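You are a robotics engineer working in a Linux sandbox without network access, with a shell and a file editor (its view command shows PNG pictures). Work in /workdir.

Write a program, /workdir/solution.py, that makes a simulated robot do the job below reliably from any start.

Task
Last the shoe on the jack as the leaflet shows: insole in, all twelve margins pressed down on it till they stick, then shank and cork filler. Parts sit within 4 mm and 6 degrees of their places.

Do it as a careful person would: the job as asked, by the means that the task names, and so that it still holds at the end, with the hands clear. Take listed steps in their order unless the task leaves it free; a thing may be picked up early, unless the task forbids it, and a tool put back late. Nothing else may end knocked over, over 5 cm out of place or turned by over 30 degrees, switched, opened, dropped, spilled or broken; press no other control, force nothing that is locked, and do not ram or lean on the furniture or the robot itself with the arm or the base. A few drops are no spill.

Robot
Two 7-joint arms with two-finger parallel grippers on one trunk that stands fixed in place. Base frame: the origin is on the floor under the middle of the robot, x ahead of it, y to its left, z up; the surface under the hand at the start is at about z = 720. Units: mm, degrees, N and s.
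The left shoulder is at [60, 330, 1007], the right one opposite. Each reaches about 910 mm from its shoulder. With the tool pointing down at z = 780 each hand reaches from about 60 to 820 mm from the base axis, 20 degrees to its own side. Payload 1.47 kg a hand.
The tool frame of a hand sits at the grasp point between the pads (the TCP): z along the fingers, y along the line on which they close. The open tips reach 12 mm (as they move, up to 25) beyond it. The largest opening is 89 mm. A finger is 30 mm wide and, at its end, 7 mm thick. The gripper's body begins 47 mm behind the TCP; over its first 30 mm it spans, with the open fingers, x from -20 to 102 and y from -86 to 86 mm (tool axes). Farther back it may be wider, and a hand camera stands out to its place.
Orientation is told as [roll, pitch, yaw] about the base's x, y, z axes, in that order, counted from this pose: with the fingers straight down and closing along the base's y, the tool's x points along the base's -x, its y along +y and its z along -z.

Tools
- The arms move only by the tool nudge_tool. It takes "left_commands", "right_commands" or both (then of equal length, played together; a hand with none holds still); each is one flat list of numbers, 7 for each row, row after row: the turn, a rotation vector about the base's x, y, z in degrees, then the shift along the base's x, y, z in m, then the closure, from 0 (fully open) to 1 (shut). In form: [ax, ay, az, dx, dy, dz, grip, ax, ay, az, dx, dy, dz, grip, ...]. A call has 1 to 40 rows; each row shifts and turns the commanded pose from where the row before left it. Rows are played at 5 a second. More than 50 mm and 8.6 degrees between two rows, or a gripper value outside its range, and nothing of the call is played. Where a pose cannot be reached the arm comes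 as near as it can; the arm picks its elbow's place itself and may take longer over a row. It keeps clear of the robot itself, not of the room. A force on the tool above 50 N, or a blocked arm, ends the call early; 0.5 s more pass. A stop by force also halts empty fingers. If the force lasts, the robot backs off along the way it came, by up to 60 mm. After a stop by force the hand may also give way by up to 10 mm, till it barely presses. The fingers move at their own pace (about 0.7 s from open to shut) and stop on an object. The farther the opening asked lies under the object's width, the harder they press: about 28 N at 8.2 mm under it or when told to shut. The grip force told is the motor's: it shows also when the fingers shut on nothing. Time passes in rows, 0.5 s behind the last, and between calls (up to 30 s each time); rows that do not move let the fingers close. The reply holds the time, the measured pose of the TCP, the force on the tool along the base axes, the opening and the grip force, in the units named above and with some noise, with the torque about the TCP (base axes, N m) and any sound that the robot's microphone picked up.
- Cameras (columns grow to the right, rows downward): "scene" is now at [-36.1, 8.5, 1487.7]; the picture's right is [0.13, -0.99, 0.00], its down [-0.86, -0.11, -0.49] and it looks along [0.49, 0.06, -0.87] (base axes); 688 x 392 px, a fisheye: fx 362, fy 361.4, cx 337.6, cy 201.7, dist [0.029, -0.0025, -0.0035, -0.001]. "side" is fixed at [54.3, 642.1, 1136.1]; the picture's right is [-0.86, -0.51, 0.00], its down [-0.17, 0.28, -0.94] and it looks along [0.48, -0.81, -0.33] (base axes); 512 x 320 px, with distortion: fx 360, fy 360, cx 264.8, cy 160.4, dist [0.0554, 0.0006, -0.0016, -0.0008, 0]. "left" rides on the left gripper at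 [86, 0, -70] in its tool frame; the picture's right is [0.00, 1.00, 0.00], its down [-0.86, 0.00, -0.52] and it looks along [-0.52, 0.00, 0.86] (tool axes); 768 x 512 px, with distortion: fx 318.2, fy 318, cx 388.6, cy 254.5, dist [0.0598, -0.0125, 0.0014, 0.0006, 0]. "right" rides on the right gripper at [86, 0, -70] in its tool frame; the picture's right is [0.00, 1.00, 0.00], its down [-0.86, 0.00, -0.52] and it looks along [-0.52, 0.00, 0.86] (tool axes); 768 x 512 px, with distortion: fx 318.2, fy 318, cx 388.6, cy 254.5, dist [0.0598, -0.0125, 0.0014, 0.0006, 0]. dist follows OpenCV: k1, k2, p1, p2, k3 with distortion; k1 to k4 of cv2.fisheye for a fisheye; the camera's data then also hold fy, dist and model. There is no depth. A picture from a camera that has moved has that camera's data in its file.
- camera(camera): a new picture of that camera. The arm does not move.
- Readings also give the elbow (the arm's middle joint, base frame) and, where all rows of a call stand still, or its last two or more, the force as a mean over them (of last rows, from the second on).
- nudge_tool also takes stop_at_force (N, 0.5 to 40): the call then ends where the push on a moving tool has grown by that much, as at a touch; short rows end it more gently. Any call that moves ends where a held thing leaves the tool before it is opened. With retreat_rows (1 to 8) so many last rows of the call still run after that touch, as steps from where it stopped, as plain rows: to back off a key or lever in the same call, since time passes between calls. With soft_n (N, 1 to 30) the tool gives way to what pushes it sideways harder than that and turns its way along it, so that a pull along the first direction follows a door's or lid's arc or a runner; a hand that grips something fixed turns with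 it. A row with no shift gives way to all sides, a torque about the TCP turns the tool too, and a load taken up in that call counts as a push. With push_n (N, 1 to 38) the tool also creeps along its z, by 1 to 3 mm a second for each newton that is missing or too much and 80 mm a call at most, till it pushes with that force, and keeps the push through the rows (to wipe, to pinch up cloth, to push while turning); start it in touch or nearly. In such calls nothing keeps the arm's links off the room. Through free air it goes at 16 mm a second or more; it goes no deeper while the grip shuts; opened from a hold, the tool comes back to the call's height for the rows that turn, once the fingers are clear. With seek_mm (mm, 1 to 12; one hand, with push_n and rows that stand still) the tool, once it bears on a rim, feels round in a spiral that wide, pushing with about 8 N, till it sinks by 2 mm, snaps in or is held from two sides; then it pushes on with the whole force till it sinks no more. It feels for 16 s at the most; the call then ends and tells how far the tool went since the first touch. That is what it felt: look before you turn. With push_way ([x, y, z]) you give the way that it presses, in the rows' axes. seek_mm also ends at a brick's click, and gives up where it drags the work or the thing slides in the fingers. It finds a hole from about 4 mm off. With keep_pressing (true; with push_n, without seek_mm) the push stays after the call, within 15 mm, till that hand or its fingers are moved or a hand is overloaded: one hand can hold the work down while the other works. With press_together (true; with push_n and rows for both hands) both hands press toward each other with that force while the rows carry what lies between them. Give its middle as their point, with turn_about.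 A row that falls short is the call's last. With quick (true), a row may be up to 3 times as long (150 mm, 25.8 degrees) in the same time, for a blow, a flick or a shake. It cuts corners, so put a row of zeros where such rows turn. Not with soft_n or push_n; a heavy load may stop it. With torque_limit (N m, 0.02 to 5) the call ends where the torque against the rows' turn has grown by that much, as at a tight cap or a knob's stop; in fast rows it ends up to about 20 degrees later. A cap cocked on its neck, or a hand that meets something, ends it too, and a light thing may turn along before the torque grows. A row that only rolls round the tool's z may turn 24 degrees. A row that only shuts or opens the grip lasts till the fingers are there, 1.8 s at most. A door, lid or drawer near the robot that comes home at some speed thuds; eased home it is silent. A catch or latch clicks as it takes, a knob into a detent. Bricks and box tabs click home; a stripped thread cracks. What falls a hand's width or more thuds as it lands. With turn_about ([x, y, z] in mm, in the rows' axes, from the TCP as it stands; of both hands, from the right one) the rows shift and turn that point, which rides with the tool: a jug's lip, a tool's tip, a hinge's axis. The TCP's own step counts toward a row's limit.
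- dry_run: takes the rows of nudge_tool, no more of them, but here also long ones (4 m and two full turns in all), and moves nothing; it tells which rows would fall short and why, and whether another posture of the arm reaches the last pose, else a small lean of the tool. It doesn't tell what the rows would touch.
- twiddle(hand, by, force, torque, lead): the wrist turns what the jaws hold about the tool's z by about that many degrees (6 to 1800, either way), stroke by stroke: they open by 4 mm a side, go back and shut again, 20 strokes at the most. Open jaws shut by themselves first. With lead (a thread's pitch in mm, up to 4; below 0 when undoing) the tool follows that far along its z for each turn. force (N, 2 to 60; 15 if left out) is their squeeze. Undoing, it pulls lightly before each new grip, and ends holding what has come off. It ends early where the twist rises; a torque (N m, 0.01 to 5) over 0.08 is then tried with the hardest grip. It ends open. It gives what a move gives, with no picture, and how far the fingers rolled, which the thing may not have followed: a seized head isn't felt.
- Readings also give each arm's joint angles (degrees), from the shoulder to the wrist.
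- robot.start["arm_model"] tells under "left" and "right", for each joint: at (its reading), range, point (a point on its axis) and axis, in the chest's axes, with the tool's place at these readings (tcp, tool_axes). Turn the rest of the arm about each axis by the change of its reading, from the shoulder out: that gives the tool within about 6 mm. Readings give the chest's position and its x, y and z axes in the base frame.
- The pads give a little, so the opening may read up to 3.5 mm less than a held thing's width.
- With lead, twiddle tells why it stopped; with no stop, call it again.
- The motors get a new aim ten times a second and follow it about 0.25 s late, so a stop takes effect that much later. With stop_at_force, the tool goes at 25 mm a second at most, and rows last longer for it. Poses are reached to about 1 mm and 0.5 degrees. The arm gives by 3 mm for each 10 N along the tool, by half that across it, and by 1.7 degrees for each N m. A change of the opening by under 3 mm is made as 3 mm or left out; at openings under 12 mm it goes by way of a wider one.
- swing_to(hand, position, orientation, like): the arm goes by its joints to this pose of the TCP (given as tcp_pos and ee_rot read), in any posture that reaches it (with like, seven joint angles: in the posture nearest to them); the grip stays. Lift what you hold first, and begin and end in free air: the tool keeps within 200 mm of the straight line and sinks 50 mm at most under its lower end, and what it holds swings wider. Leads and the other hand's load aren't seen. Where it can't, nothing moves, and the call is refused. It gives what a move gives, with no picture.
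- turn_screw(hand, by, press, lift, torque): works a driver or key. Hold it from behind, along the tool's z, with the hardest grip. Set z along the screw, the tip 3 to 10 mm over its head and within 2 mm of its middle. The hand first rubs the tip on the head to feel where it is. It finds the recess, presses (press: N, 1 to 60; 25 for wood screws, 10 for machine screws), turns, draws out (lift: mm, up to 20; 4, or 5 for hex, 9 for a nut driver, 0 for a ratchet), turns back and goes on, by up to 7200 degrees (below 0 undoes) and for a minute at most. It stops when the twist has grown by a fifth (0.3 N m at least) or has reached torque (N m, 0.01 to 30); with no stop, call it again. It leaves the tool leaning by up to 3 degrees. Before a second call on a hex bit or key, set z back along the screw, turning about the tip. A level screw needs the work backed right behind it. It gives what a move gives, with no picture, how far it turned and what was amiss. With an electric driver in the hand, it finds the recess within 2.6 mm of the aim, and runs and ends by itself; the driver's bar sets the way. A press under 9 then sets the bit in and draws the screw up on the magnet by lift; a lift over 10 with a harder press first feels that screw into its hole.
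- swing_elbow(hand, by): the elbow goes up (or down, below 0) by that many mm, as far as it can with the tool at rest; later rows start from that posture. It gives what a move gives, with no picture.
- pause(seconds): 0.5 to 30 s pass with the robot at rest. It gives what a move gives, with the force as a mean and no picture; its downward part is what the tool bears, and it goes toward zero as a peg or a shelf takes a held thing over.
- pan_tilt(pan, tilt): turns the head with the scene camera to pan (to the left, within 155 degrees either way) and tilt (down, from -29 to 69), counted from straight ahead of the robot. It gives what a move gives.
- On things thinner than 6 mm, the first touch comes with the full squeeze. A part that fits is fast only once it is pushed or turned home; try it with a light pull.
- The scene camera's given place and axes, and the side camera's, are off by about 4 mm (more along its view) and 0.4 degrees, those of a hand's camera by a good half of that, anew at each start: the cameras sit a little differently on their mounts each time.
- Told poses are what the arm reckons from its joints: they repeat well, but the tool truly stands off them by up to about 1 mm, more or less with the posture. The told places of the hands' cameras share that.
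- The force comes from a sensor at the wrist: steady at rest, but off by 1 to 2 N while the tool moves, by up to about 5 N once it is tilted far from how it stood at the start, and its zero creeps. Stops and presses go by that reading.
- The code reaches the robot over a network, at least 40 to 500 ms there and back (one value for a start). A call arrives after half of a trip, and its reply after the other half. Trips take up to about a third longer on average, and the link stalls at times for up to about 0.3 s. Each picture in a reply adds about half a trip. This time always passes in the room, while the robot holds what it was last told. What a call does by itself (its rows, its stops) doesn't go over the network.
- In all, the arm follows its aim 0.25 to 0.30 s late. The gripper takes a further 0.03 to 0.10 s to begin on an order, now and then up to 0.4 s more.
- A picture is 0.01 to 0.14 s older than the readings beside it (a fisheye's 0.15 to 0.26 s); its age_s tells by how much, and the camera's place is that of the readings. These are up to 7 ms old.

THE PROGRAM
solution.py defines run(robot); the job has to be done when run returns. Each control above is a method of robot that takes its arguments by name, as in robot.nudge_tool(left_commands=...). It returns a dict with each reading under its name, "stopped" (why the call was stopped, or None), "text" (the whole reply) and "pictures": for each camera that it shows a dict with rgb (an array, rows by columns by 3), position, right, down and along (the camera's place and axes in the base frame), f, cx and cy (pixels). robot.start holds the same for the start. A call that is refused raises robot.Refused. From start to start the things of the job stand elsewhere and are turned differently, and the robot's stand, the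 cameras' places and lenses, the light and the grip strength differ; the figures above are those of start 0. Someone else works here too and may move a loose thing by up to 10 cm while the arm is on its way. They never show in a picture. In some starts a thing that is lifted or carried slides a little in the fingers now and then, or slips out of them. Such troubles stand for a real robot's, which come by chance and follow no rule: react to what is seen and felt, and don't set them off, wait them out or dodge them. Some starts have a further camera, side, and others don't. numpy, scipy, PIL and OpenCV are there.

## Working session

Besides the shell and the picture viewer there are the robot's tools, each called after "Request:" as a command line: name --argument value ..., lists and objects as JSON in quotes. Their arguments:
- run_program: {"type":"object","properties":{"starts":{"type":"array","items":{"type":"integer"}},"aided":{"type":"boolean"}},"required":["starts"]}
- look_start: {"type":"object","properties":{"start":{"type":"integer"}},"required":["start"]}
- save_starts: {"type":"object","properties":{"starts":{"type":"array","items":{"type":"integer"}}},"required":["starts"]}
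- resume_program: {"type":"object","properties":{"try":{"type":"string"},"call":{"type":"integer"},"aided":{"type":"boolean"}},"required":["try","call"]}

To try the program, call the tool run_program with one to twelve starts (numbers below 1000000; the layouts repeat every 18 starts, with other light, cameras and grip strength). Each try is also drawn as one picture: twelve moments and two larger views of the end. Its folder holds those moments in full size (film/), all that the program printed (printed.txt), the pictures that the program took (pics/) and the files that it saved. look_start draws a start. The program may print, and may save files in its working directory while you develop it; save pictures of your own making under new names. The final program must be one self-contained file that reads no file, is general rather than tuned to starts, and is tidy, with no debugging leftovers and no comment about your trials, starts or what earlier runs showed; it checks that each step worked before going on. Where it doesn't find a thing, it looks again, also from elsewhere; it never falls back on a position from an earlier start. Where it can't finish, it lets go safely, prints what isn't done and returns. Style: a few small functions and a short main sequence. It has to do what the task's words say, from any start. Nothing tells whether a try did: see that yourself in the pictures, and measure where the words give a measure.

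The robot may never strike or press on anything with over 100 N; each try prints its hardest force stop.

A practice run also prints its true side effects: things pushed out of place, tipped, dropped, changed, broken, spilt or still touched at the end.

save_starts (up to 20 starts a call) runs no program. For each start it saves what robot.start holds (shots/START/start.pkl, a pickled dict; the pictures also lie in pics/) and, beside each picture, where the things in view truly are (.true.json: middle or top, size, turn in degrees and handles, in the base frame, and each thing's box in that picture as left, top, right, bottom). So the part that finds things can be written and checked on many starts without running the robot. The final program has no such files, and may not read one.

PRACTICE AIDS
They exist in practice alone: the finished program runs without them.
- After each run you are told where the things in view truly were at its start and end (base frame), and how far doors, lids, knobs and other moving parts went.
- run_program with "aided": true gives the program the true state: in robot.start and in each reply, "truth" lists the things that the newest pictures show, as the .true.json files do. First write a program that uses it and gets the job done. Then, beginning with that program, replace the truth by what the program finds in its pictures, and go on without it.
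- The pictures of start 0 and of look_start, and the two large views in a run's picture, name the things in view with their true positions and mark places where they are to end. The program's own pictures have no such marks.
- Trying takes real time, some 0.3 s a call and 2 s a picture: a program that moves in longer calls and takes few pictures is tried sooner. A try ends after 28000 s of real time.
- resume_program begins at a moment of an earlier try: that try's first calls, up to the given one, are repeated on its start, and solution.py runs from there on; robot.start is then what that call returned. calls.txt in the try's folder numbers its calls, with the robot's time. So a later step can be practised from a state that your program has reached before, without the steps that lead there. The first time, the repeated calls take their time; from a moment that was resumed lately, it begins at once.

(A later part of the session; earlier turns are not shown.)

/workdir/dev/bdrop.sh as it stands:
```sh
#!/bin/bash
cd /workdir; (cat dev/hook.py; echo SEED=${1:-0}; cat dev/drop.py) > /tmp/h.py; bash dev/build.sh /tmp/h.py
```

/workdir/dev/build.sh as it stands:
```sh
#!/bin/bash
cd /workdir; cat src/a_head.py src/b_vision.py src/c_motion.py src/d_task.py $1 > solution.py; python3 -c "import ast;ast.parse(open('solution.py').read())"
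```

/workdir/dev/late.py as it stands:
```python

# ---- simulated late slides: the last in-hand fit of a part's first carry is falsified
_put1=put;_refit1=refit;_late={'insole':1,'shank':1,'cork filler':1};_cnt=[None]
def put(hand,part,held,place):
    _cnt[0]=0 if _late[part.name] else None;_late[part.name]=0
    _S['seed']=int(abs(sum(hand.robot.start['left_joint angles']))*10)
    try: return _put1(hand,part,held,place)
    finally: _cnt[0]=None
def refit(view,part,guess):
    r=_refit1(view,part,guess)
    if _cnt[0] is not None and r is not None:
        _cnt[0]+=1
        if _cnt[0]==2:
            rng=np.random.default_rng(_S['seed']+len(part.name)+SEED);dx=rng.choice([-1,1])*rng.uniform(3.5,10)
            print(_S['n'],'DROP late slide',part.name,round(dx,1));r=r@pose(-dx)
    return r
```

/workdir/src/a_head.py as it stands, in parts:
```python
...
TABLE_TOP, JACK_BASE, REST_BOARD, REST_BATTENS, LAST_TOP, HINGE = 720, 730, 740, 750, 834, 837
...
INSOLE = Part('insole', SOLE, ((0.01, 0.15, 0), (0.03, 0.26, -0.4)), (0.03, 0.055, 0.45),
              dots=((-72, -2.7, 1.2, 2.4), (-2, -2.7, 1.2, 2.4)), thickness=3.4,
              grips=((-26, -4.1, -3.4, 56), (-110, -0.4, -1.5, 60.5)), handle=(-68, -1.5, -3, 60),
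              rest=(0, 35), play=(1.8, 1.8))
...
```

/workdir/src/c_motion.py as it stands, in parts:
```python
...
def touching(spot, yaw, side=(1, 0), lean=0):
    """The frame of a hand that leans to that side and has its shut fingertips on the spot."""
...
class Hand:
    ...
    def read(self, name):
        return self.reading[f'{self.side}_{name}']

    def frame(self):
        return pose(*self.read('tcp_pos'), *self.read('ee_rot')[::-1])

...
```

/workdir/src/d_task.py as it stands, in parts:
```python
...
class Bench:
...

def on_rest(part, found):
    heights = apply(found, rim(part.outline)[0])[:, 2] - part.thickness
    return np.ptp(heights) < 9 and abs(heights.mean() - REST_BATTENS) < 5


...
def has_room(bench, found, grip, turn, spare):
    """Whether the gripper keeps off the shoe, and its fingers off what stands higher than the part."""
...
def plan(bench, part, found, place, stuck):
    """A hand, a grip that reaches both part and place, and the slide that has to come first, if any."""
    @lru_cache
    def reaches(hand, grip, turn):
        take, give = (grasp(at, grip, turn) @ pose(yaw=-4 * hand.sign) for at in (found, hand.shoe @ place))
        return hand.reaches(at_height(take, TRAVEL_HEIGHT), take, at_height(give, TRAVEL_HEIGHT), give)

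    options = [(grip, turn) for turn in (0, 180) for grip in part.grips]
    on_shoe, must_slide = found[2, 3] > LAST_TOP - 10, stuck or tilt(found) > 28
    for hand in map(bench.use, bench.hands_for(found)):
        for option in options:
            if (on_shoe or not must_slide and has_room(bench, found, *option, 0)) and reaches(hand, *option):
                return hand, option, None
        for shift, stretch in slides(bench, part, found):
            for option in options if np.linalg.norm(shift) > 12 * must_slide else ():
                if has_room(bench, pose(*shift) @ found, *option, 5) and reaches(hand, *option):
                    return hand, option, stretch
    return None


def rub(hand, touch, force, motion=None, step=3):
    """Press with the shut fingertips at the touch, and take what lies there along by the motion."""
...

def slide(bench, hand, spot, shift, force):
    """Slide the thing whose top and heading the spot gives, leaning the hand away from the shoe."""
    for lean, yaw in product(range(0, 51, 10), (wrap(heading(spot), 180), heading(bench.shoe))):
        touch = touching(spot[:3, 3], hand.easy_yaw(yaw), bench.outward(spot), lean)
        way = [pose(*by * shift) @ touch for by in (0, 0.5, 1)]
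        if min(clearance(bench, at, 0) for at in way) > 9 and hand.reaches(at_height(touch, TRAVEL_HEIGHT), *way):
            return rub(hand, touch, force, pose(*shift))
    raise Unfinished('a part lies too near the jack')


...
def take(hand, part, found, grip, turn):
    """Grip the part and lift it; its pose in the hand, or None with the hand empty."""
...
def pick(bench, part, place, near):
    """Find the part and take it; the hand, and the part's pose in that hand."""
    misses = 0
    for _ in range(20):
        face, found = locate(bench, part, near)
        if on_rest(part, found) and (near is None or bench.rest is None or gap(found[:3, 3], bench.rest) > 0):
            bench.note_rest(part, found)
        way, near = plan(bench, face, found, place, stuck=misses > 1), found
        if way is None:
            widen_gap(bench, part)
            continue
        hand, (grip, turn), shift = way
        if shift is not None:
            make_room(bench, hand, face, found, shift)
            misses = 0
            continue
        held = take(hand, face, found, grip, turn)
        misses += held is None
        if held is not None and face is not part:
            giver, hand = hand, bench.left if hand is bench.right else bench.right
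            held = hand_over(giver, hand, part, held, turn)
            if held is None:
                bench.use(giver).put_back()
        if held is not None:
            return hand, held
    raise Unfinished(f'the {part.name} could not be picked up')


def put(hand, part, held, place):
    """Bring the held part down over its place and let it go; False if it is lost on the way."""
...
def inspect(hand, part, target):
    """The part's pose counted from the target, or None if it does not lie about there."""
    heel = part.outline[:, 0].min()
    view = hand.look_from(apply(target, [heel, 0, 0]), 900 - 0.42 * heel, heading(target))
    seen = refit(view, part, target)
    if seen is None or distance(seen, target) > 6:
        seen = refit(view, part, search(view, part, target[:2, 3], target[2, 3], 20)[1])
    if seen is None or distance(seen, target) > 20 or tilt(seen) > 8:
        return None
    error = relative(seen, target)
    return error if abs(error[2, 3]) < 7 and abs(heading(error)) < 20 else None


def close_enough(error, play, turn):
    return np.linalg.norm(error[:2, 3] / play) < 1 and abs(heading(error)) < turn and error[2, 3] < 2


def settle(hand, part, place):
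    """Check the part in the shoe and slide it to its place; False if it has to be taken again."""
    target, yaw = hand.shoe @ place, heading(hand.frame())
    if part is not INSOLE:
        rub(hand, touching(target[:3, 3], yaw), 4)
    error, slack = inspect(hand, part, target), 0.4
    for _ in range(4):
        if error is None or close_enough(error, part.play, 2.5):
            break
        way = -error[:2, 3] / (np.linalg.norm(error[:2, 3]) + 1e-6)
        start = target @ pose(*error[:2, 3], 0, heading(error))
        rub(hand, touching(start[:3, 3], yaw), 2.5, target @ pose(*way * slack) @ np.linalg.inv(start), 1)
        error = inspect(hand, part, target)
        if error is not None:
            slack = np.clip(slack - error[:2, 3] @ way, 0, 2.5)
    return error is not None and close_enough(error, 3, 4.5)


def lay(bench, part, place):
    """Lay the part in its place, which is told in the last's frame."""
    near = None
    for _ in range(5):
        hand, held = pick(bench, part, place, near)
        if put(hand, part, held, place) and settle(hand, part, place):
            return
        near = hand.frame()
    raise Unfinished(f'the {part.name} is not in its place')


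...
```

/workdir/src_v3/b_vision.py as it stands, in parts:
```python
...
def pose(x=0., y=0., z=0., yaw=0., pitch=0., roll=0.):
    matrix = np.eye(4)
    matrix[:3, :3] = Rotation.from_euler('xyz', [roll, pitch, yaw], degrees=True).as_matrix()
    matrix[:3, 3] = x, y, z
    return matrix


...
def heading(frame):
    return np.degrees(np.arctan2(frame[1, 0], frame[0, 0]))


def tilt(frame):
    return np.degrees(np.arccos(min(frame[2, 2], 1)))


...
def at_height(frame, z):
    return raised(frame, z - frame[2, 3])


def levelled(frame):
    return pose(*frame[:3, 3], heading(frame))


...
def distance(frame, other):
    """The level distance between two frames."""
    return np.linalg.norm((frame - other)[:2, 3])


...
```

```bash
cd /workdir && ls runs | tail -8 && cat dev/log.sh && bash dev/log.sh 035_start12 | sed -n '1,200p' | grep -n -i -E "late|shank|settle|rub|put" | head -50; ls runs/035_start12 runs/035_start12/pics | head -30
```

```text
034_start10022
034_start10023
034_start10024
034_start10025
035_start1
035_start10
035_start12
035_start8
#!/bin/bash
# condensed log of a run: dev/log.sh RUN [pattern to drop]
grep -v "standing \[\]\|STATE\|mount\|fit last\|rivets\|${2:-zzzz}" /workdir/runs/$1/log.txt | sed -e 's/  */ /g;s/\[ /[/g;s/ \]/]/g;s/row [0-9]* ([a-z]* hand)://;s/; the commanded.*//;s/, /,/g' | cut -c1-150
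12:48 DROP late slide insole -7.1
14:51 put insole True place [556.6 -98.3 837.4 -45.1 -0. 0.]
17:54 settle insole True
19:149 recognise shank up [361.3 -118.7 754.2 -22.3 0.5 -7.7] shares 0.97 0.00 1 true [361.0,-118.0,752.0] yaw -22.0 tilt 0
21:153 fit shank [361.3 -117.5 753.8 -22.3 0.1 -5.8] share 0.96 true [361.0,-118.0,752.0] yaw -22.0 tilt 0
22:153 refit shank [-0.5 1.2 -0.3 -0.1 -0.4 2.]
24:158 fit shank [361.6 -117.1 773. -22.2 -0.4 -3.7] share 0.70 true [361.0,-118.0,772.0] yaw -22.0 tilt 0
25:158 refit shank [0.3 0.5 -0.5 -0. -0.4 1.7]
26:158 took shank w 16.0 [1.1 0.3 -14.4 -0.2 -0.2 -4.2]
27:160 fit shank [527.3 -70.4 878. -45.3 0.4 1.5] share 0.74 true [527.0,-71.0,876.0] yaw -45.0 tilt 4
28:160 refit shank [-0.7 -0.2 0.3 0.1 0.2 1.2]
29:162 fit shank [527.1 -71.6 858. -45.2 0.3 -0.5] share 0.76 true [527.0,-73.0,856.0] yaw -45.0 tilt 3
30:162 refit shank [-0.2 0.3 0.8 0. 0.3 -0.1]
31:162 DROP late slide shank -7.3
33:165 put shank True place [527.8 -71.1 841.4 -45.2 -0. 0.]
36:170 rub [527.8 -71.1 866.4 -45.1 0. 0.] 4 None
37:173 fit shank [528.4 -66.5 841.7 -45.4 -2.5 -20.3] share 0.98 true [528.0,-67.0,842.0] yaw -45.0 tilt 26
38:173 refit shank [-2.9 3.6 0.3 -0.1 -2.5 -20.3]
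39:173 settle shank False
40:179 recognise shank up [528.7 -66.5 844. -45.2 0. -29.9] shares 0.91 0.00 3 true [528.0,-67.0,842.0] yaw -45.0 tilt 26
42:183 fit shank [530.2 -67.4 840.7 -45.7 -2.6 -26.8] share 0.83 true [528.0,-67.0,842.0] yaw -45.0 tilt 26
43:183 refit shank [1.6 2. -2.7 -1.7 -2. 3.2]
45:185 took shank w 22.5 None
46:191 recognise shank up [528.5 -66.8 844.2 -45.1 0.2 -29.] shares 0.92 0.00 3 true [528.0,-67.0,842.0] yaw -45.0 tilt 25
48:195 fit shank [529.7 -67.1 841.5 -45.7 -2. -26.3] share 0.87 true [528.0,-67.0,842.0] yaw -45.0 tilt 25
49:195 refit shank [1.1 1.8 -2. -1.6 -1.7 2.8]
51:197 took shank w 23.2 None
52:203 recognise shank up [529.1 -66.6 843.3 -45.1 0.1 -28.8] shares 0.93 0.00 3 true [528.0,-67.0,842.0] yaw -45.0 tilt 25
54:207 fit shank [529.9 -67.3 841.3 -45.7 -2.3 -26.1] share 0.88 true [528.0,-67.0,842.0] yaw -45.0 tilt 25
55:207 refit shank [1. 1. -1.8 -1.6 -1.8 2.7]
57:209 took shank w 23.2 None
58:215 recognise shank up [528.9 -66.6 843.8 -45. 0.4 -28.7] shares 0.93 0.00 3 true [528.0,-67.0,842.0] yaw -45.0 tilt 25
60:219 fit shank [530.1 -67.1 841.4 -45.6 -2.2 -26.6] share 0.90 true [528.0,-67.0,842.0] yaw -45.0 tilt 25
61:219 refit shank [1.2 1.6 -1.9 -1.7 -1.9 2.2]
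63:221 took shank w 22.8 None
64:227 recognise shank up [528.4 -66.9 844.8 -45.1 0.4 -29.] shares 0.92 0.00 3 true [528.0,-67.0,842.0] yaw -45.0 tilt 25
66:231 fit shank [529.9 -67.3 841. -45.6 -2.3 -26.9] share 0.84 true [528.0,-67.0,842.0] yaw -45.0 tilt 25
67:231 refit shank [1.6 2.7 -3.3 -2. -2.4 3.3]
69:233 took shank w 22.5 None
70:239 recognise shank up [528.4 -67.1 845.2 -45.2 0.3 -29.1] shares 0.91 0.00 3 true [528.0,-67.0,842.0] yaw -45.0 tilt 26
72:243 fit shank [530. -67.2 841. -45.8 -2.3 -26.8] share 0.85 true [528.0,-67.0,842.0] yaw -45.0 tilt 26
73:243 refit shank [1.2 3. -3.1 -1.8 -2. 2.3]
75:245 took shank w 23.2 None
76:251 recognise shank up [528.6 -66.9 844.4 -45.3 -0.1 -29.2] shares 0.92 0.00 3 true [528.0,-67.0,842.0] yaw -45.0 tilt 25
78:255 fit shank [529.8 -67.1 841.6 -45.7 -2. -26.6] share 0.88 true [528.0,-67.0,842.0] yaw -45.0 tilt 25
79:255 refit shank [1.1 2. -2.1 -1.4 -1.5 2.6]
81:257 took shank w 22.5 None
82:263 recognise shank up [528.7 -66.6 843.7 -45.2 0.3 -28.2] shares 0.91 0.00 3 true [528.0,-67.0,842.0] yaw -45.0 tilt 25
84:267 fit shank [529.9 -67.1 841.5 -45.7 -1.9 -25.7] share 0.87 true [528.0,-67.0,842.0] yaw -45.0 tilt 25
85:267 refit shank [1.2 1.5 -1.8 -1.5 -1.7 2.5]
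runs/035_start12:
calls.txt
film
film.png
fits.pkl
log.txt
pics
printed.txt
solution.py
states.pkl

runs/035_start12/pics:
000_left.json
000_left.png
000_right.json
000_right.png
000_scene.json
000_scene.png
000_side.json
000_side.png
006_scene.json
006_scene.png
009_right.json
009_right.png
013_right.json
013_right.png
016_right.json
016_right.png
023_left.json
023_left.png
```

```bash
cd /workdir && ls runs/035_start12/pics | grep png | sed -n '20,45p' | tr '\n' ' '; grep -n "" runs/035_start12/calls.txt | sed -n '160,190p' | cut -c1-200; grep -E "^ *(16[0-9]|17[0-9]|18[0-9]) " runs/035_start12/log.txt | cut -c1-220
```

```text
093_right.png 126_right.png 164_right.png 167_right.png 171_scene.png 174_right.png 177_right.png 182_right.png 187_right.png 190_right.png 192_right.png 204_right.png 207_right.png 210_right.png 215_right.png 220_right.png 224_right.png 228_right.png 233_right.png 237_right.png 241_right.png 246_right.png 249_right.png 254_right.png 259_right.png 262_right.png 160:160 242.8 s camera
161:161 246.1 s nudge_tool
162:162 246.3 s camera
163:163 250.3 s nudge_tool
164:164 251.5 s nudge_tool
165:165 252.9 s nudge_tool
166:166 254.3 s nudge_tool
167:167 257.1 s nudge_tool
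168:168 259.8 s nudge_tool
169:169 262.4 s nudge_tool
170:170 263.6 s nudge_tool
171:171 263.7 s dry_run
172:172 265.6 s nudge_tool
173:173 265.7 s camera
174:174 266.1 s dry_run
175:175 268.4 s nudge_tool
176:176 268.5 s camera
177:177 268.6 s dry_run
178:178 270.4 s nudge_tool
179:179 270.5 s camera
180:180 271.6 s dry_run
181:181 275.2 s nudge_tool
182:182 277.6 s nudge_tool
183:183 277.7 s camera
184:184 280.5 s nudge_tool
185:185 282.1 s nudge_tool
186:186 282.2 s dry_run
187:187 285.3 s nudge_tool
188:188 285.4 s camera
189:189 285.6 s dry_run
190:190 287.2 s nudge_tool
160 fit shank [527.3 -70.4 878.  -45.3   0.4   1.5] share 0.74 true [527.0, -71.0, 876.0] yaw -45.0 tilt 4
160 refit shank [-0.7 -0.2  0.3  0.1  0.2  1.2]
162 fit shank [527.1 -71.6 858.  -45.2   0.3  -0.5] share 0.76 true [527.0, -73.0, 856.0] yaw -45.0 tilt 3
162 refit shank [-0.2  0.3  0.8  0.   0.3 -0.1]
162 DROP late slide shank -7.3
  163 t 250.3 right [525.0, -69.3, 865.0] [2.6, -0.1, -45.1] F [0.2, 0.2, 0.6] w 15.5 row 10 (right hand): touch 
165 put shank True place [527.8 -71.1 841.4 -45.2  -0.    0. ]
  168 t 259.8 right [528.0, -70.7, 870.4] [-0.1, 0.0, -45.1] F [-0.1, 0.2, 0.3] w 0.0 row 10 (right hand): touch 
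  169 t 262.4 right [528.3, -70.6, 870.3] [0.1, -0.1, -45.2] F [-0.2, -0.5, 4.5] w 0.0  
170 rub [527.8 -71.1 866.4 -45.1   0.    0. ] 4 None
173 fit shank [528.4 -66.5 841.7 -45.4  -2.5 -20.3] share 0.98 true [528.0, -67.0, 842.0] yaw -45.0 tilt 26
173 refit shank [ -2.9   3.6   0.3  -0.1  -2.5 -20.3]
173 settle shank False
179 recognise shank up [528.7 -66.5 844.  -45.2   0.  -29.9] shares 0.91 0.00 3 true [528.0, -67.0, 842.0] yaw -45.0 tilt 26
180 plan right 0 0 shift None at [-41.5   2.7  -0.1] clear -26.3 
183 fit shank [530.2 -67.4 840.7 -45.7  -2.6 -26.8] share 0.83 true [528.0, -67.0, 842.0] yaw -45.0 tilt 26
183 refit shank [ 1.6  2.  -2.7 -1.7 -2.   3.2]
  185 t 282.1 right [530.4, -67.7, 865.5] [0.3, -0.2, -45.6] F [-0.7, -0.4, 1.1] w 22.5 row 5 (right hand): touch 
185 took shank w 22.5 None
```

```bash
cd /workdir && python3 -c "
from PIL import Image
ims=[Image.open(f'runs/035_start12/pics/{n}_right.png') for n in ('192','204','215')]
W=Image.new('RGB',(768*2,1024))
for i,im in enumerate(ims): W.paste(im,((i%2)*768,(i//2)*512))
W.paste(ims[1].crop((250,60,530,340)).resize((512,512),Image.LANCZOS),(768,512))
W.save('/tmp/a.png')"
```

```text
(no output)
```

View /tmp/a.png

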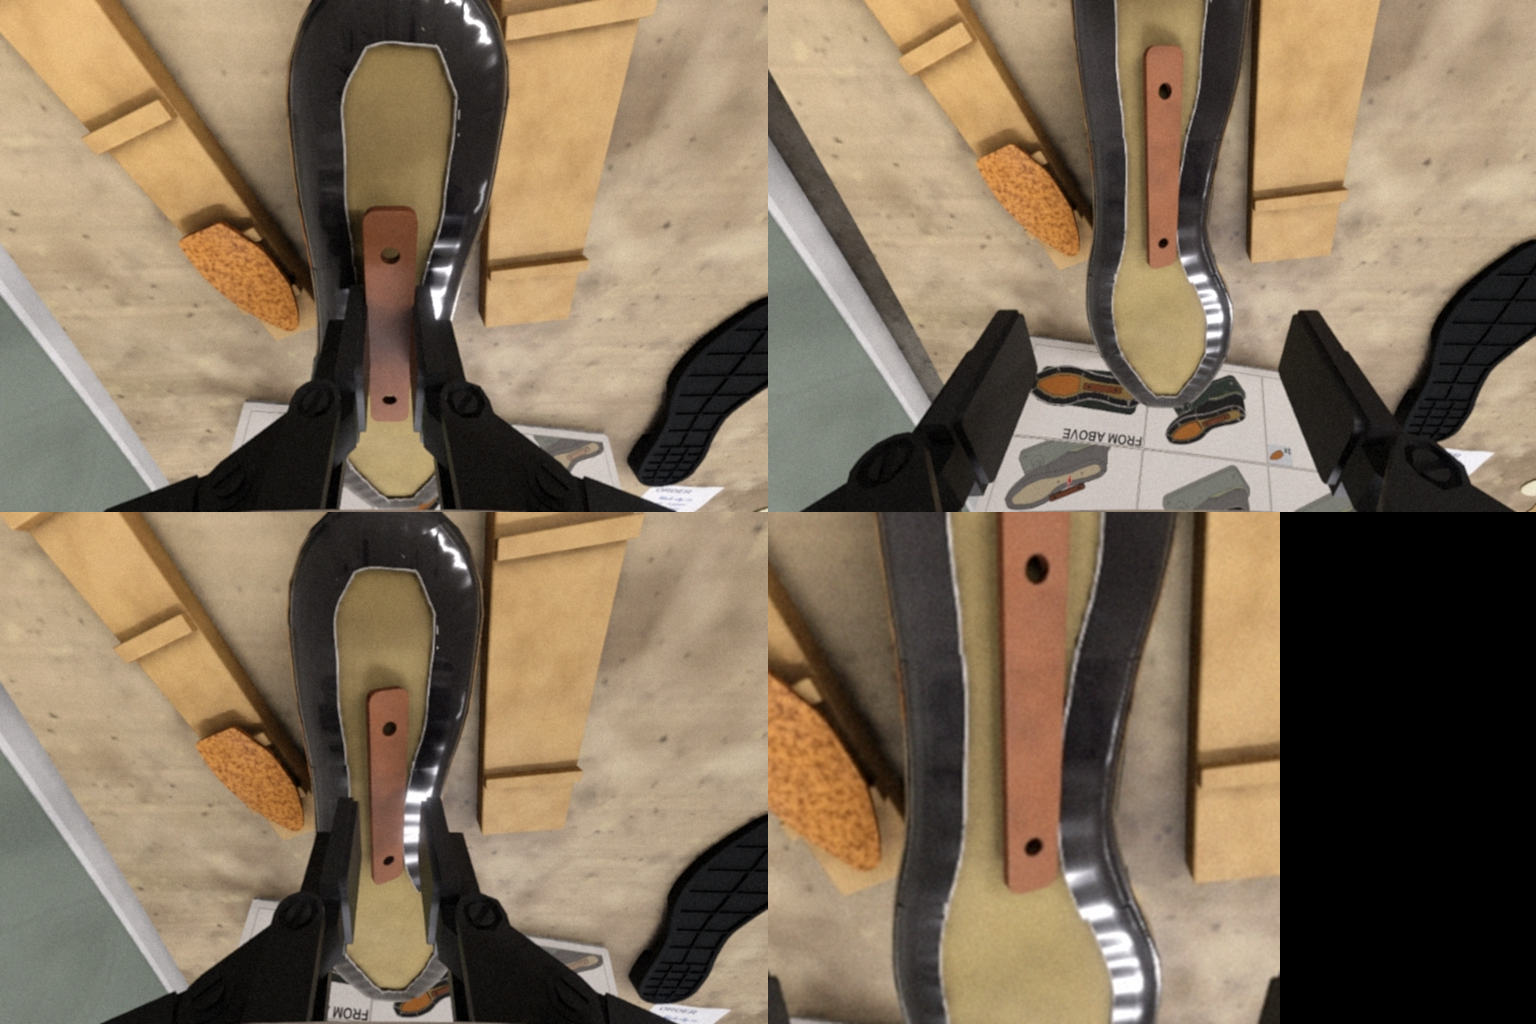

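```bash
cd /workdir && rm -rf src_v4 && cp -r src src_v4 && python3 - <<'E'
import re
p='src/d_task.py';s=open(p).read()
def rep(a,b):
    global s
    assert s.count(a)==1,(a,s.count(a));s=s.replace(a,b)
rep('''def on_rest(part, found):''','''def on_shoe(found):
    return found[2, 3] > LAST_TOP - 10


def on_rest(part, found):''')
rep('''    on_shoe, must_slide = found[2, 3] > LAST_TOP - 10, stuck or tilt(found) > 28
''','''    must_slide = stuck or tilt(found) > 28
''')
rep('''            if (on_shoe or not must_slide and has_room(bench, found, *option, 0)) and reaches(hand, *option):
                return hand, option, None
''','''            free = on_shoe(found) or not must_slide and has_room(bench, found, *option, 0)
            if free and reaches(hand, *option):
                return hand, option, None
''')
rep('''    """Find the part and take it; the hand, and the part's pose in that hand."""
''','''    """Find the part and take it; the hand, and the part's pose in that hand.

    A part on the shoe that the fingers can't get hold of is slid to its place; the pose is then None.
    """
''')
rep('''        held = take(hand, face, found, grip, turn)
''','''        if misses > 1 and on_shoe(found) and face is part:
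            slide_home(hand, found, hand.shoe @ place, heading(hand.frame()))
            return hand, None
        held = take(hand, face, found, grip, turn)
''')
rep('''def slide(bench, hand, spot, shift, force):''','''def slide_home(hand, found, target, yaw):
    """Slide and turn a part that lies on the shoe to the target."""
    motion = at_height(target, found[2, 3]) @ np.linalg.inv(levelled(found))
    rub(hand, touching(found[:3, 3], yaw), 2.5, motion, step=1)


def slide(bench, hand, spot, shift, force):''')
rep('''    if seen is None or distance(seen, target) > 20 or tilt(seen) > 8:
''','''    if seen is None or distance(seen, target) > 20 or tilt(seen) > (8 if part is INSOLE else 40):
''')
rep('''    return np.linalg.norm(error[:2, 3] / play) < 1 and abs(heading(error)) < turn and error[2, 3] < 2
''','''    lies_flat = error[2, 3] < 2 and tilt(error) < 8
    return lies_flat and np.linalg.norm(error[:2, 3] / play) < 1 and abs(heading(error)) < turn
''')
rep('''        start = target @ pose(*error[:2, 3], 0, heading(error))
        rub(hand, touching(start[:3, 3], yaw), 2.5, target @ pose(*way * slack) @ np.linalg.inv(start), 1)
''','''        slide_home(hand, target @ error, target @ pose(*way * slack), yaw)
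''')
rep('''    for _ in range(4):
        if error is None or close''','''    for _ in range(5):
        if error is None or close''')
rep('''        if put(hand, part, held, place) and settle(hand, part, place):
''','''        if (held is None or put(hand, part, held, place)) and settle(hand, part, place):
''')
open(p,'w').write(s)
E
grep -n "slide_home" src/d_task.py; cat dev/drop.py
```

```text
225:def slide_home(hand, found, target, yaw):
335:            slide_home(hand, found, hand.shoe @ place, heading(hand.frame()))
396:        slide_home(hand, target @ error, target @ pose(*way * slack), yaw)

# ---- simulated drops
_put0=put;_rng=[None];_left={'insole':1,'shank':1,'cork filler':2}
def put(hand,part,held,place):
    if _rng[0] is None: _rng[0]=np.random.default_rng(int(abs(sum(hand.robot.start['left_joint angles']))*10)+SEED)
    if _left[part.name]>0 and hand.frame()[2,3]<830:
        _left[part.name]-=1
        over=raised(hand.shoe@place@np.linalg.inv(held),36+12*(part is INSOLE));up=at_height(hand.frame(),over[2,3])
        A,B,C=(hand.coordinates(f) for f in(hand.frame(),up,over));l1=np.linalg.norm((B-A)[:3]);l2=np.linalg.norm((C-B)[:3]);s=_rng[0].uniform(0.6*l1,l1+0.85*l2)
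        if s<l1: hand.move(pose(*A+(B-A)*s/l1),step=25)
        else: hand.move(up,pose(*B+(C-B)*(s-l1)/l2),step=25)
        at=_par(relative(hand.frame()@held,hand.shoe))[:3]
        hand.grip(hand.opening+22);hand.move(rest=5);hand.let_go()
        print(_S['n'],'DROP',part.name,'at',at)
        return False
    return _put0(hand,part,held,place)
```

```bash
cd /workdir; (cat dev/hook.py; echo SEED=0; cat dev/late.py) > /tmp/h.py; bash dev/build.sh /tmp/h.py
```

```text
(no output)
```

Request:
run_program --starts '[12,7,3,5]' --aided true

```text
start 12: the program ran to its end; ended at 370 s after 241 calls; force stops 0; side effects: none; picture: runs/036_start12/film.png
truly, at the start (base frame, mm): riveted insole board middle [586.0, 17.0, 754.0], turned -38.0 degrees; wooden shank middle [361.0, -118.0, 752.0], turned -22.0 degrees; cork filler middle [497.0, -174.0, 752.0], turned -22.0 degrees; jack shoe inner heel corner margin middle [488.0, 15.0, 847.0], turned to 102.0 degrees (shut 0.0, open 102.0); jack shoe heel back margin middle [453.0, 6.0, 847.0], turned to 102.0 degrees (shut 0.0, open 102.0); jack shoe outer heel corner margin middle [445.0, -28.0, 847.0], turned to 102.0 degrees (shut 0.0, open 102.0); jack shoe inner quarter margin middle [522.0, -14.0, 847.0], turned to 102.0 degrees (shut 0.0, open 102.0); jack shoe outer quarter margin middle [472.0, -63.0, 846.0], turned to 102.0 degrees (shut 0.0, open 102.0); jack shoe inner waist margin middle [566.0, -61.0, 848.0], turned to 102.0 degrees (shut 0.0, open 102.0); jack shoe outer waist margin middle [515.0, -111.0, 847.0], turned to 102.0 degrees (shut 0.0, open 102.0); jack shoe inner ball margin middle [625.0, -99.0, 849.0], turned to 102.0 degrees (shut 0.0, open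 102.0); insole rest middle [586.0, 18.0, 735.0], turned -38.0 degrees; jack shoe outer ball margin middle [559.0, -168.0, 848.0], turned to 102.0 degrees (shut 0.0, open 102.0); jack shoe outer toe margin middle [613.0, -201.0, 847.0], turned to 102.0 degrees (shut 0.0, open 102.0); filler rest middle [435.0, -148.0, 735.0], turned -22.0 degrees; jack shoe inner toe margin middle [664.0, -149.0, 847.0], turned to 102.0 degrees (shut 0.0, open 102.0)
truly, at the end (base frame, mm): riveted insole board middle [556.0, -98.0, 838.0], turned -45.0 degrees; wooden shank middle [528.0, -73.0, 839.0], turned -45.0 degrees; cork filler middle [607.0, -149.0, 839.0], turned -45.0 degrees; jack shoe outer ball margin middle [569.0, -158.0, 839.0], turned to 0.5 degrees (shut 0.0, open 102.0); jack shoe outer waist margin middle [525.0, -103.0, 839.0], turned to 0.5 degrees (shut 0.0, open 102.0); filler rest middle [428.0, -156.0, 735.0], turned -24.0 degrees; jack shoe outer toe margin middle [617.0, -189.0, 839.0], turned to 0.5 degrees (shut 0.0, open 102.0); jack shoe outer quarter margin middle [481.0, -55.0, 839.0], turned to 0.5 degrees (shut 0.0, open 102.0); jack shoe outer heel corner margin middle [458.0, -24.0, 839.0], turned to 0.5 degrees (shut 0.0, open 102.0); jack shoe inner waist margin middle [557.0, -72.0, 839.0], turned to 0.5 degrees (shut 0.0, open 102.0); jack shoe toe tip margin middle [653.0, -189.0, 839.0], turned to 0.5 degrees (shut 0.0, open 102.0); jack shoe heel back margin middle [463.0, -3.0, 839.0], turned to 0.5 degrees (shut 0.0, open 102.0); jack shoe inner ball margin middle [617.0, -112.0, 839.0], turned to 0.5 degrees (shut 0.0, open 102.0); jack shoe inner quarter margin middle [512.0, -22.0, 839.0], turned to 0.5 degrees (shut 0.0, open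 102.0); jack shoe inner toe margin middle [652.0, -154.0, 839.0], turned to 0.5 degrees (shut 0.0, open 102.0); jack shoe inner heel corner margin middle [483.0, 2.0, 839.0], turned to 0.5 degrees (shut 0.0, open 102.0)
truly, parts that move: jack shoe inner heel corner margin turns from 0 (shut) to 102 (open) degrees: 102 at the start, -0 to 104.5 on the way, 0.5 at the end; jack shoe heel back margin turns from 0 (shut) to 102 (open) degrees: 102 at the start, -0 to 102 on the way, 0.5 at the end; jack shoe outer heel corner margin turns from 0 (shut) to 102 (open) degrees: 102 at the start, -0 to 102.5 on the way, 0.5 at the end; jack shoe inner quarter margin turns from 0 (shut) to 102 (open) degrees: 102 at the start, -0 to 102 on the way, 0.5 at the end; jack shoe outer quarter margin turns from 0 (shut) to 102 (open) degrees: 102 at the start, -0 to 102 on the way, 0.5 at the end; jack shoe inner waist margin turns from 0 (shut) to 102 (open) degrees: 102 at the start, -0 to 102 on the way, 0.5 at the end; jack shoe outer waist margin turns from 0 (shut) to 102 (open) degrees: 102 at the start, -0 to 102 on the way, 0.5 at the end; jack shoe inner ball margin turns from 0 (shut) to 102 (open) degrees: 102 at the start, -0 to 102 on the way, 0.5 at the end
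[]

start 7: the program ran to its end; ended at 429 s after 254 calls; force stops 0; side effects: none; picture: runs/036_start7/film.png
truly, at the start (base frame, mm): riveted insole board middle [731.0, 107.0, 754.0], turned -30.0 degrees; wooden shank middle [475.0, -101.0, 752.0], turned -16.0 degrees; cork filler middle [616.0, -143.0, 752.0], turned -16.0 degrees; jack shoe heel back margin middle [524.0, 77.0, 847.0], turned to 102.0 degrees (shut 0.0, open 102.0); jack shoe outer heel corner margin middle [515.0, 43.0, 847.0], turned to 102.0 degrees (shut 0.0, open 102.0); jack shoe inner heel corner margin middle [558.0, 86.0, 847.0], turned to 102.0 degrees (shut 0.0, open 102.0); jack shoe outer ball margin middle [629.0, -98.0, 848.0], turned to 102.0 degrees (shut 0.0, open 102.0); jack shoe outer waist margin middle [585.0, -41.0, 847.0], turned to 102.0 degrees (shut 0.0, open 102.0); jack shoe outer quarter margin middle [543.0, 7.0, 846.0], turned to 102.0 degrees (shut 0.0, open 102.0); jack shoe inner quarter margin middle [593.0, 57.0, 847.0], turned to 102.0 degrees (shut 0.0, open 102.0); jack shoe outer toe margin middle [684.0, -130.0, 847.0], turned to 102.0 degrees (shut 0.0, open 102.0); filler rest middle [552.0, -124.0, 735.0], turned -16.0 degrees; jack shoe toe tip margin middle [732.0, -128.0, 846.0], turned to 102.0 degrees (shut 0.0, open 102.0); jack shoe inner waist margin middle [637.0, 10.0, 848.0], turned to 102.0 degrees (shut 0.0, open 102.0); jack shoe inner ball margin middle [696.0, -29.0, 849.0], turned to 102.0 degrees (shut 0.0, open 102.0); jack shoe inner toe margin middle [735.0, -79.0, 847.0], turned to 102.0 degrees (shut 0.0, open 102.0)
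truly, at the end (base frame, mm): riveted insole board middle [628.0, -26.0, 838.0], turned -45.0 degrees; wooden shank middle [600.0, -1.0, 839.0], turned -45.0 degrees; cork filler middle [679.0, -79.0, 839.0], turned -45.0 degrees; jack shoe heel back margin middle [534.0, 67.0, 839.0], turned to 0.5 degrees (shut 0.0, open 102.0); jack shoe inner heel corner margin middle [554.0, 72.0, 839.0], turned to 0.5 degrees (shut 0.0, open 102.0); jack shoe outer heel corner margin middle [528.0, 46.0, 839.0], turned to 0.5 degrees (shut 0.0, open 102.0); filler rest middle [536.0, -140.0, 735.0], turned -15.0 degrees
truly, parts that move: jack shoe heel back margin turns from 0 (shut) to 102 (open) degrees: 102 at the start, -0 to 102 on the way, 0.5 at the end; jack shoe outer heel corner margin turns from 0 (shut) to 102 (open) degrees: 102 at the start, -0 to 103.2 on the way, 0.5 at the end; jack shoe inner heel corner margin turns from 0 (shut) to 102 (open) degrees: 102 at the start, -0 to 102.8 on the way, 0.5 at the end; jack shoe outer ball margin turns from 0 (shut) to 102 (open) degrees: 102 at the start, -0 to 102 on the way, 0.5 at the end; jack shoe outer waist margin turns from 0 (shut) to 102 (open) degrees: 102 at the start, -0 to 102 on the way, 0.5 at the end; jack shoe outer quarter margin turns from 0 (shut) to 102 (open) degrees: 102 at the start, -0 to 102 on the way, 0.5 at the end; jack shoe inner quarter margin turns from 0 (shut) to 102 (open) degrees: 102 at the start, -0 to 102 on the way, 0.5 at the end; jack shoe outer toe margin turns from 0 (shut) to 102 (open) degrees: 102 at the start, -0 to 102 on the way, 0.5 at the end
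[]

start 3: the program ran to its end; ended at 377 s after 244 calls; force stops 0; side effects: none; picture: runs/036_start3/film.png
truly, at the start (base frame, mm): riveted insole board middle [388.0, 123.0, 754.0], turned -12.0 degrees; wooden shank middle [390.0, -208.0, 752.0], turned -20.0 degrees; cork filler middle [527.0, -260.0, 752.0], turned -20.0 degrees; jack shoe inner ball margin middle [462.0, -28.0, 849.0], turned to 102.0 degrees (shut 0.0, open 102.0); jack shoe inner waist margin middle [393.0, -42.0, 848.0], turned to 102.0 degrees (shut 0.0, open 102.0); jack shoe inner toe margin middle [525.0, -36.0, 847.0], turned to 102.0 degrees (shut 0.0, open 102.0); jack shoe inner quarter margin middle [329.0, -41.0, 847.0], turned to 102.0 degrees (shut 0.0, open 102.0); jack shoe toe tip margin middle [558.0, -72.0, 846.0], turned to 102.0 degrees (shut 0.0, open 102.0); jack shoe outer toe margin middle [525.0, -108.0, 847.0], turned to 102.0 degrees (shut 0.0, open 102.0); jack shoe outer waist margin middle [393.0, -115.0, 847.0], turned to 102.0 degrees (shut 0.0, open 102.0); jack shoe inner heel corner margin middle [284.0, -44.0, 847.0], turned to 102.0 degrees (shut 0.0, open 102.0); jack shoe outer ball margin middle [464.0, -124.0, 848.0], turned to 102.0 degrees (shut 0.0, open 102.0); jack shoe outer quarter margin middle [329.0, -111.0, 846.0], turned to 102.0 degrees (shut 0.0, open 102.0); jack shoe outer heel corner margin middle [284.0, -105.0, 847.0], turned to 102.0 degrees (shut 0.0, open 102.0); jack shoe heel back margin middle [266.0, -75.0, 847.0], turned to 102.0 degrees (shut 0.0, open 102.0); insole rest middle [388.0, 124.0, 735.0], turned -12.0 degrees
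truly, at the end (base frame, mm): riveted insole board middle [412.0, -76.0, 838.0], turned 0.0 degrees; wooden shank middle [374.0, -79.0, 839.0], turned 0.0 degrees; cork filler middle [484.0, -75.0, 839.0], turned 0.0 degrees; jack shoe outer quarter margin middle [329.0, -98.0, 839.0], turned to 0.5 degrees (shut 0.0, open 102.0); jack shoe outer waist margin middle [394.0, -102.0, 839.0], turned to 0.5 degrees (shut 0.0, open 102.0); jack shoe outer heel corner margin middle [291.0, -93.0, 839.0], turned to 0.5 degrees (shut 0.0, open 102.0); jack shoe outer ball margin middle [464.0, -109.0, 839.0], turned to 0.5 degrees (shut 0.0, open 102.0); jack shoe heel back margin middle [280.0, -75.0, 839.0], turned to 0.5 degrees (shut 0.0, open 102.0); jack shoe inner heel corner margin middle [291.0, -57.0, 839.0], turned to 0.5 degrees (shut 0.0, open 102.0); jack shoe inner quarter margin middle [328.0, -54.0, 839.0], turned to 0.5 degrees (shut 0.0, open 102.0); filler rest middle [465.0, -236.0, 735.0], turned -21.0 degrees; jack shoe inner waist margin middle [394.0, -57.0, 839.0], turned to 0.5 degrees (shut 0.0, open 102.0); lasted black shoe middle [515.0, 540.0, 786.0], turned -90.0 degrees; jack shoe outer toe margin middle [520.0, -97.0, 839.0], turned to 0.5 degrees (shut 0.0, open 102.0); jack shoe inner ball margin middle [465.0, -43.0, 839.0], turned to 0.5 degrees (shut 0.0, open 102.0); insole rest middle [388.0, 123.0, 735.0], turned -12.0 degrees
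truly, parts that move: jack shoe inner ball margin turns from 0 (shut) to 102 (open) degrees: 102 at the start, -0 to 102 on the way, 0.5 at the end; jack shoe inner waist margin turns from 0 (shut) to 102 (open) degrees: 102 at the start, -0 to 110.9 on the way, 0.5 at the end; jack shoe inner toe margin turns from 0 (shut) to 102 (open) degrees: 102 at the start, -0 to 102 on the way, 0.5 at the end; jack shoe inner quarter margin turns from 0 (shut) to 102 (open) degrees: 102 at the start, -0 to 102 on the way, 0.5 at the end; jack shoe toe tip margin turns from 0 (shut) to 102 (open) degrees: 102 at the start, -0 to 102 on the way, 0.5 at the end; jack shoe outer toe margin turns from 0 (shut) to 102 (open) degrees: 102 at the start, -0 to 102 on the way, 0.5 at the end; jack shoe outer waist margin turns from 0 (shut) to 102 (open) degrees: 102 at the start, -0 to 110.2 on the way, 0.5 at the end; jack shoe inner heel corner margin turns from 0 (shut) to 102 (open) degrees: 102 at the start, -0 to 102 on the way, 0.5 at the end
[]

start 5: the program ran to its end; ended at 431 s after 246 calls; force stops 0; side effects: none; picture: runs/036_start5/film.png
truly, at the start (base frame, mm): riveted insole board middle [466.0, 224.0, 754.0], turned -22.0 degrees; wooden shank middle [323.0, 6.0, 752.0], turned -28.0 degrees; cork filler middle [452.0, -63.0, 752.0], turned -28.0 degrees; jack shoe inner waist margin middle [443.0, 108.0, 848.0], turned to 102.0 degrees (shut 0.0, open 102.0); jack shoe inner quarter margin middle [379.0, 109.0, 847.0], turned to 102.0 degrees (shut 0.0, open 102.0); jack shoe inner heel corner margin middle [334.0, 106.0, 847.0], turned to 102.0 degrees (shut 0.0, open 102.0); jack shoe inner ball margin middle [512.0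, 122.0, 849.0], turned to 102.0 degrees (shut 0.0, open 102.0); jack shoe heel back margin middle [316.0, 75.0, 847.0], turned to 102.0 degrees (shut 0.0, open 102.0); jack shoe outer quarter margin middle [378.0, 39.0, 846.0], turned to 102.0 degrees (shut 0.0, open 102.0); jack shoe outer waist margin middle [443.0, 35.0, 847.0], turned to 102.0 degrees (shut 0.0, open 102.0); jack shoe outer heel corner margin middle [334.0, 45.0, 847.0], turned to 102.0 degrees (shut 0.0, open 102.0); jack shoe inner toe margin middle [575.0, 114.0, 847.0], turned to 102.0 degrees (shut 0.0, open 102.0); jack shoe outer ball margin middle [514.0, 26.0, 848.0], turned to 102.0 degrees (shut 0.0, open 102.0); jack shoe outer toe margin middle [575.0, 42.0, 847.0], turned to 102.0 degrees (shut 0.0, open 102.0); jack shoe toe tip margin middle [608.0, 78.0, 846.0], turned to 102.0 degrees (shut 0.0, open 102.0); insole rest middle [466.0, 225.0, 735.0], turned -22.0 degrees
truly, at the end (base frame, mm): riveted insole board middle [465.0, 75.0, 838.0], turned -1.0 degrees; wooden shank middle [428.0, 73.0, 839.0], turned -1.0 degrees; cork filler middle [534.0, 75.0, 839.0], turned 0.0 degrees; jack shoe inner heel corner margin middle [341.0, 93.0, 839.0], turned to 0.5 degrees (shut 0.0, open 102.0); jack shoe inner quarter margin middle [378.0, 96.0, 839.0], turned to 0.5 degrees (shut 0.0, open 102.0); jack shoe heel back margin middle [330.0, 75.0, 839.0], turned to 0.5 degrees (shut 0.0, open 102.0); jack shoe inner waist margin middle [444.0, 93.0, 839.0], turned to 0.5 degrees (shut 0.0, open 102.0); jack shoe outer heel corner margin middle [341.0, 57.0, 839.0], turned to 0.5 degrees (shut 0.0, open 102.0); jack shoe outer quarter margin middle [379.0, 52.0, 839.0], turned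 to 0.5 degrees (shut 0.0, open 102.0); jack shoe inner ball margin middle [515.0, 107.0, 839.0], turned to 0.5 degrees (shut 0.0, open 102.0); insole rest middle [466.0, 225.0, 735.0], turned -22.0 degrees; jack shoe outer waist margin middle [444.0, 48.0, 839.0], turned to 0.5 degrees (shut 0.0, open 102.0); jack shoe inner toe margin middle [570.0, 102.0, 839.0], turned to 0.5 degrees (shut 0.0, open 102.0); jack shoe outer ball margin middle [514.0, 41.0, 839.0], turned to 0.5 degrees (shut 0.0, open 102.0); jack shoe toe tip margin middle [596.0, 78.0, 839.0], turned to 0.5 degrees (shut 0.0, open 102.0); jack shoe outer toe margin middle [570.0, 53.0, 839.0], turned to 0.5 degrees (shut 0.0, open 102.0)
truly, parts that move: jack shoe inner waist margin turns from 0 (shut) to 102 (open) degrees: 102 at the start, -0 to 114.6 on the way, 0.5 at the end; jack shoe inner quarter margin turns from 0 (shut) to 102 (open) degrees: 102 at the start, -0 to 102.1 on the way, 0.5 at the end; jack shoe inner heel corner margin turns from 0 (shut) to 102 (open) degrees: 102 at the start, -0 to 102 on the way, 0.5 at the end; jack shoe inner ball margin turns from 0 (shut) to 102 (open) degrees: 102 at the start, -0 to 102 on the way, 0.5 at the end; jack shoe heel back margin turns from 0 (shut) to 102 (open) degrees: 102 at the start, -0 to 102 on the way, 0.5 at the end; jack shoe outer quarter margin turns from 0 (shut) to 102 (open) degrees: 102 at the start, -0 to 102 on the way, 0.5 at the end; jack shoe outer waist margin turns from 0 (shut) to 102 (open) degrees: 102 at the start, -0 to 114.3 on the way, 0.5 at the end; jack shoe outer heel corner margin turns from 0 (shut) to 102 (open) degrees: 102 at the start, -0 to 102 on the way, 0.5 at the end
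[]
```

```bash
cd /workdir && for s in 12 7 3 5; do echo == $s; grep -E "DROP|rub|settle|END|put " runs/036_start$s/log.txt | sed -e 's/  */ /g;s/\[ /[/g;s/ \]/]/g' | cut -c1-130; done
```

```text
== 12
48 DROP late slide insole -7.1
51 put insole True place [556.4 -99. 837.4 -44.9 -0. 0.]
54 settle insole True
162 DROP late slide shank -7.3
165 put shank True place [528. -72.8 841.4 -45.1 -0. 0.]
170 rub [528. -72.8 866.4 -44.9 0. 0.] 4 None
179 rub [529.9 -68.1 865.9 -44.9 0. 0.] 2.5 [-2.1 -5.1 -0. 0.1 -0. 0.]
182 settle shank True
199 rub [434.9 -149.6 765. -21.6 0. 0.] 8 [-10.6 -10.6 -0. 0. 0. 0.]
218 DROP late slide cork filler 6.3
221 put cork filler True place [608.3 -148.3 841.4 -45.2 -0. 0.]
226 rub [608.3 -148.3 866.4 -42.6 0. 0.] 4 None
235 rub [609.9 -149.3 866.1 -42.6 0. 0.] 2.5 [-1.9 1.3 -0. -0.1 -0. 0.]
238 settle cork filler True
END t368 r(0.1,-0.9 z838 y0 t0) w(-0.4,-0.6 z839 y0 t0) c(-0.6,-0.6 z839 y0 t0) up []
== 7
57 DROP late slide insole -8.6
60 put insole True place [627.9 -26.5 837.4 -45.2 -0. 0.]
63 settle insole True
175 DROP late slide shank -6.6
178 put shank True place [599.5 -0.6 841.4 -45.4 0. 0.]
183 rub [599.5 -0.6 866.4 -45.4 0. 0.] 4 None
192 rub [599.4 2.9 865.3 -45.4 0. 0.] 2.5 [0.1 -4. -0. -0. 0. 0.]
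195 settle shank True
212 rub [549.3 -125.3 765. -15.7 0. 0.] 8 [-17.7 -17.6 -0. 0. 0. 0.]
231 DROP late slide cork filler 7.7
234 put cork filler True place [678.2 -77.3 841.4 -45.1 0. 0.]
239 rub [678.2 -77.3 866.4 -41.9 0. 0.] 4 None
248 rub [680.3 -79.5 864.6 -41.9 0. 0.] 2.5 [-2.3 2.5 -0. -0.7 0. 0.]
251 settle cork filler True
END t428 r(0.1,1.0 z838 y0 t0) w(-0.4,1.3 z839 y0 t0) c(0.8,-0.1 z839 y0 t0) up []
== 3
47 DROP late slide insole -6.7
50 put insole True place [412.9 -75.3 837.4 0. 0. 0.]
53 settle insole True
161 DROP late slide shank -7.5
164 put shank True place [373. -79.1 841.4 0.3 0. 0.]
169 rub [373. -79.1 866.4 0.2 0. 0.] 4 None
178 rub [368.2 -75.2 867.3 0.2 0. 0.] 2.5 [5.1 -4.1 -0. 0.7 0. 0.]
187 rub [370.9 -75.4 866.9 0.2 0. 0.] 2.5 [3.4 -5.8 -0. 0.1 0. 0.]
196 rub [375.5 -79.4 865.3 0.2 0. 0.] 2.5 [-3.4 0.5 -0. 0.1 0. 0.]
199 settle shank True
221 DROP late slide cork filler -4.0
224 put cork filler True place [483.8 -75.5 841.4 0.1 0. 0.]
229 rub [483.8 -75.5 866.4 3.1 0. 0.] 4 None
238 rub [481.5 -75.5 865.2 3.1 0. 0.] 2.5 [2.7 0.1 -0. -0.5 0. 0.]
241 settle cork filler True
END t375 r(-0.5,-1.0 z838 y0 t0) w(-1.5,-1.6 z839 y0 t0) c(-1.3,0.3 z839 y0 t0) up []
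== 5
47 DROP late slide insole 4.0
50 put insole True place [463.2 75.1 837.4 -0.1 0. 0.]
53 settle insole True
157 rub [392.8 -31.6 765. -27.8 0. 0.] 8 [-5. -25. -0. 0. 0. 0.]
171 rub [388.8 -51.6 765. -27.8 0. 0.] 8 [-5. -5. -0. 0. 0. 0.]
190 DROP late slide shank -4.8
193 put shank True place [425. 73.9 841.4 -0.4 0. 0.]
198 rub [425. 73.9 866.4 -0.2 0. 0.] 4 None
201 settle shank True
223 DROP late slide cork filler -9.4
226 put cork filler True place [534.7 75.7 841.4 0. 0. 0.]
231 rub [534.7 75.7 866.4 3.2 0. 0.] 4 None
240 rub [531.1 75.8 865.5 3.2 0. 0.] 2.5 [4. -0.1 -0. 0.1 0. 0.]
243 settle cork filler True
END t429 r(2.6,0.0 z838 y-1 t0) w(2.6,0.4 z839 y-1 t0) c(-1.2,0.3 z839 y0 t0) up []
```

```bash
cd /workdir; bash dev/bdrop.sh 0
```

```text
(no output)
```

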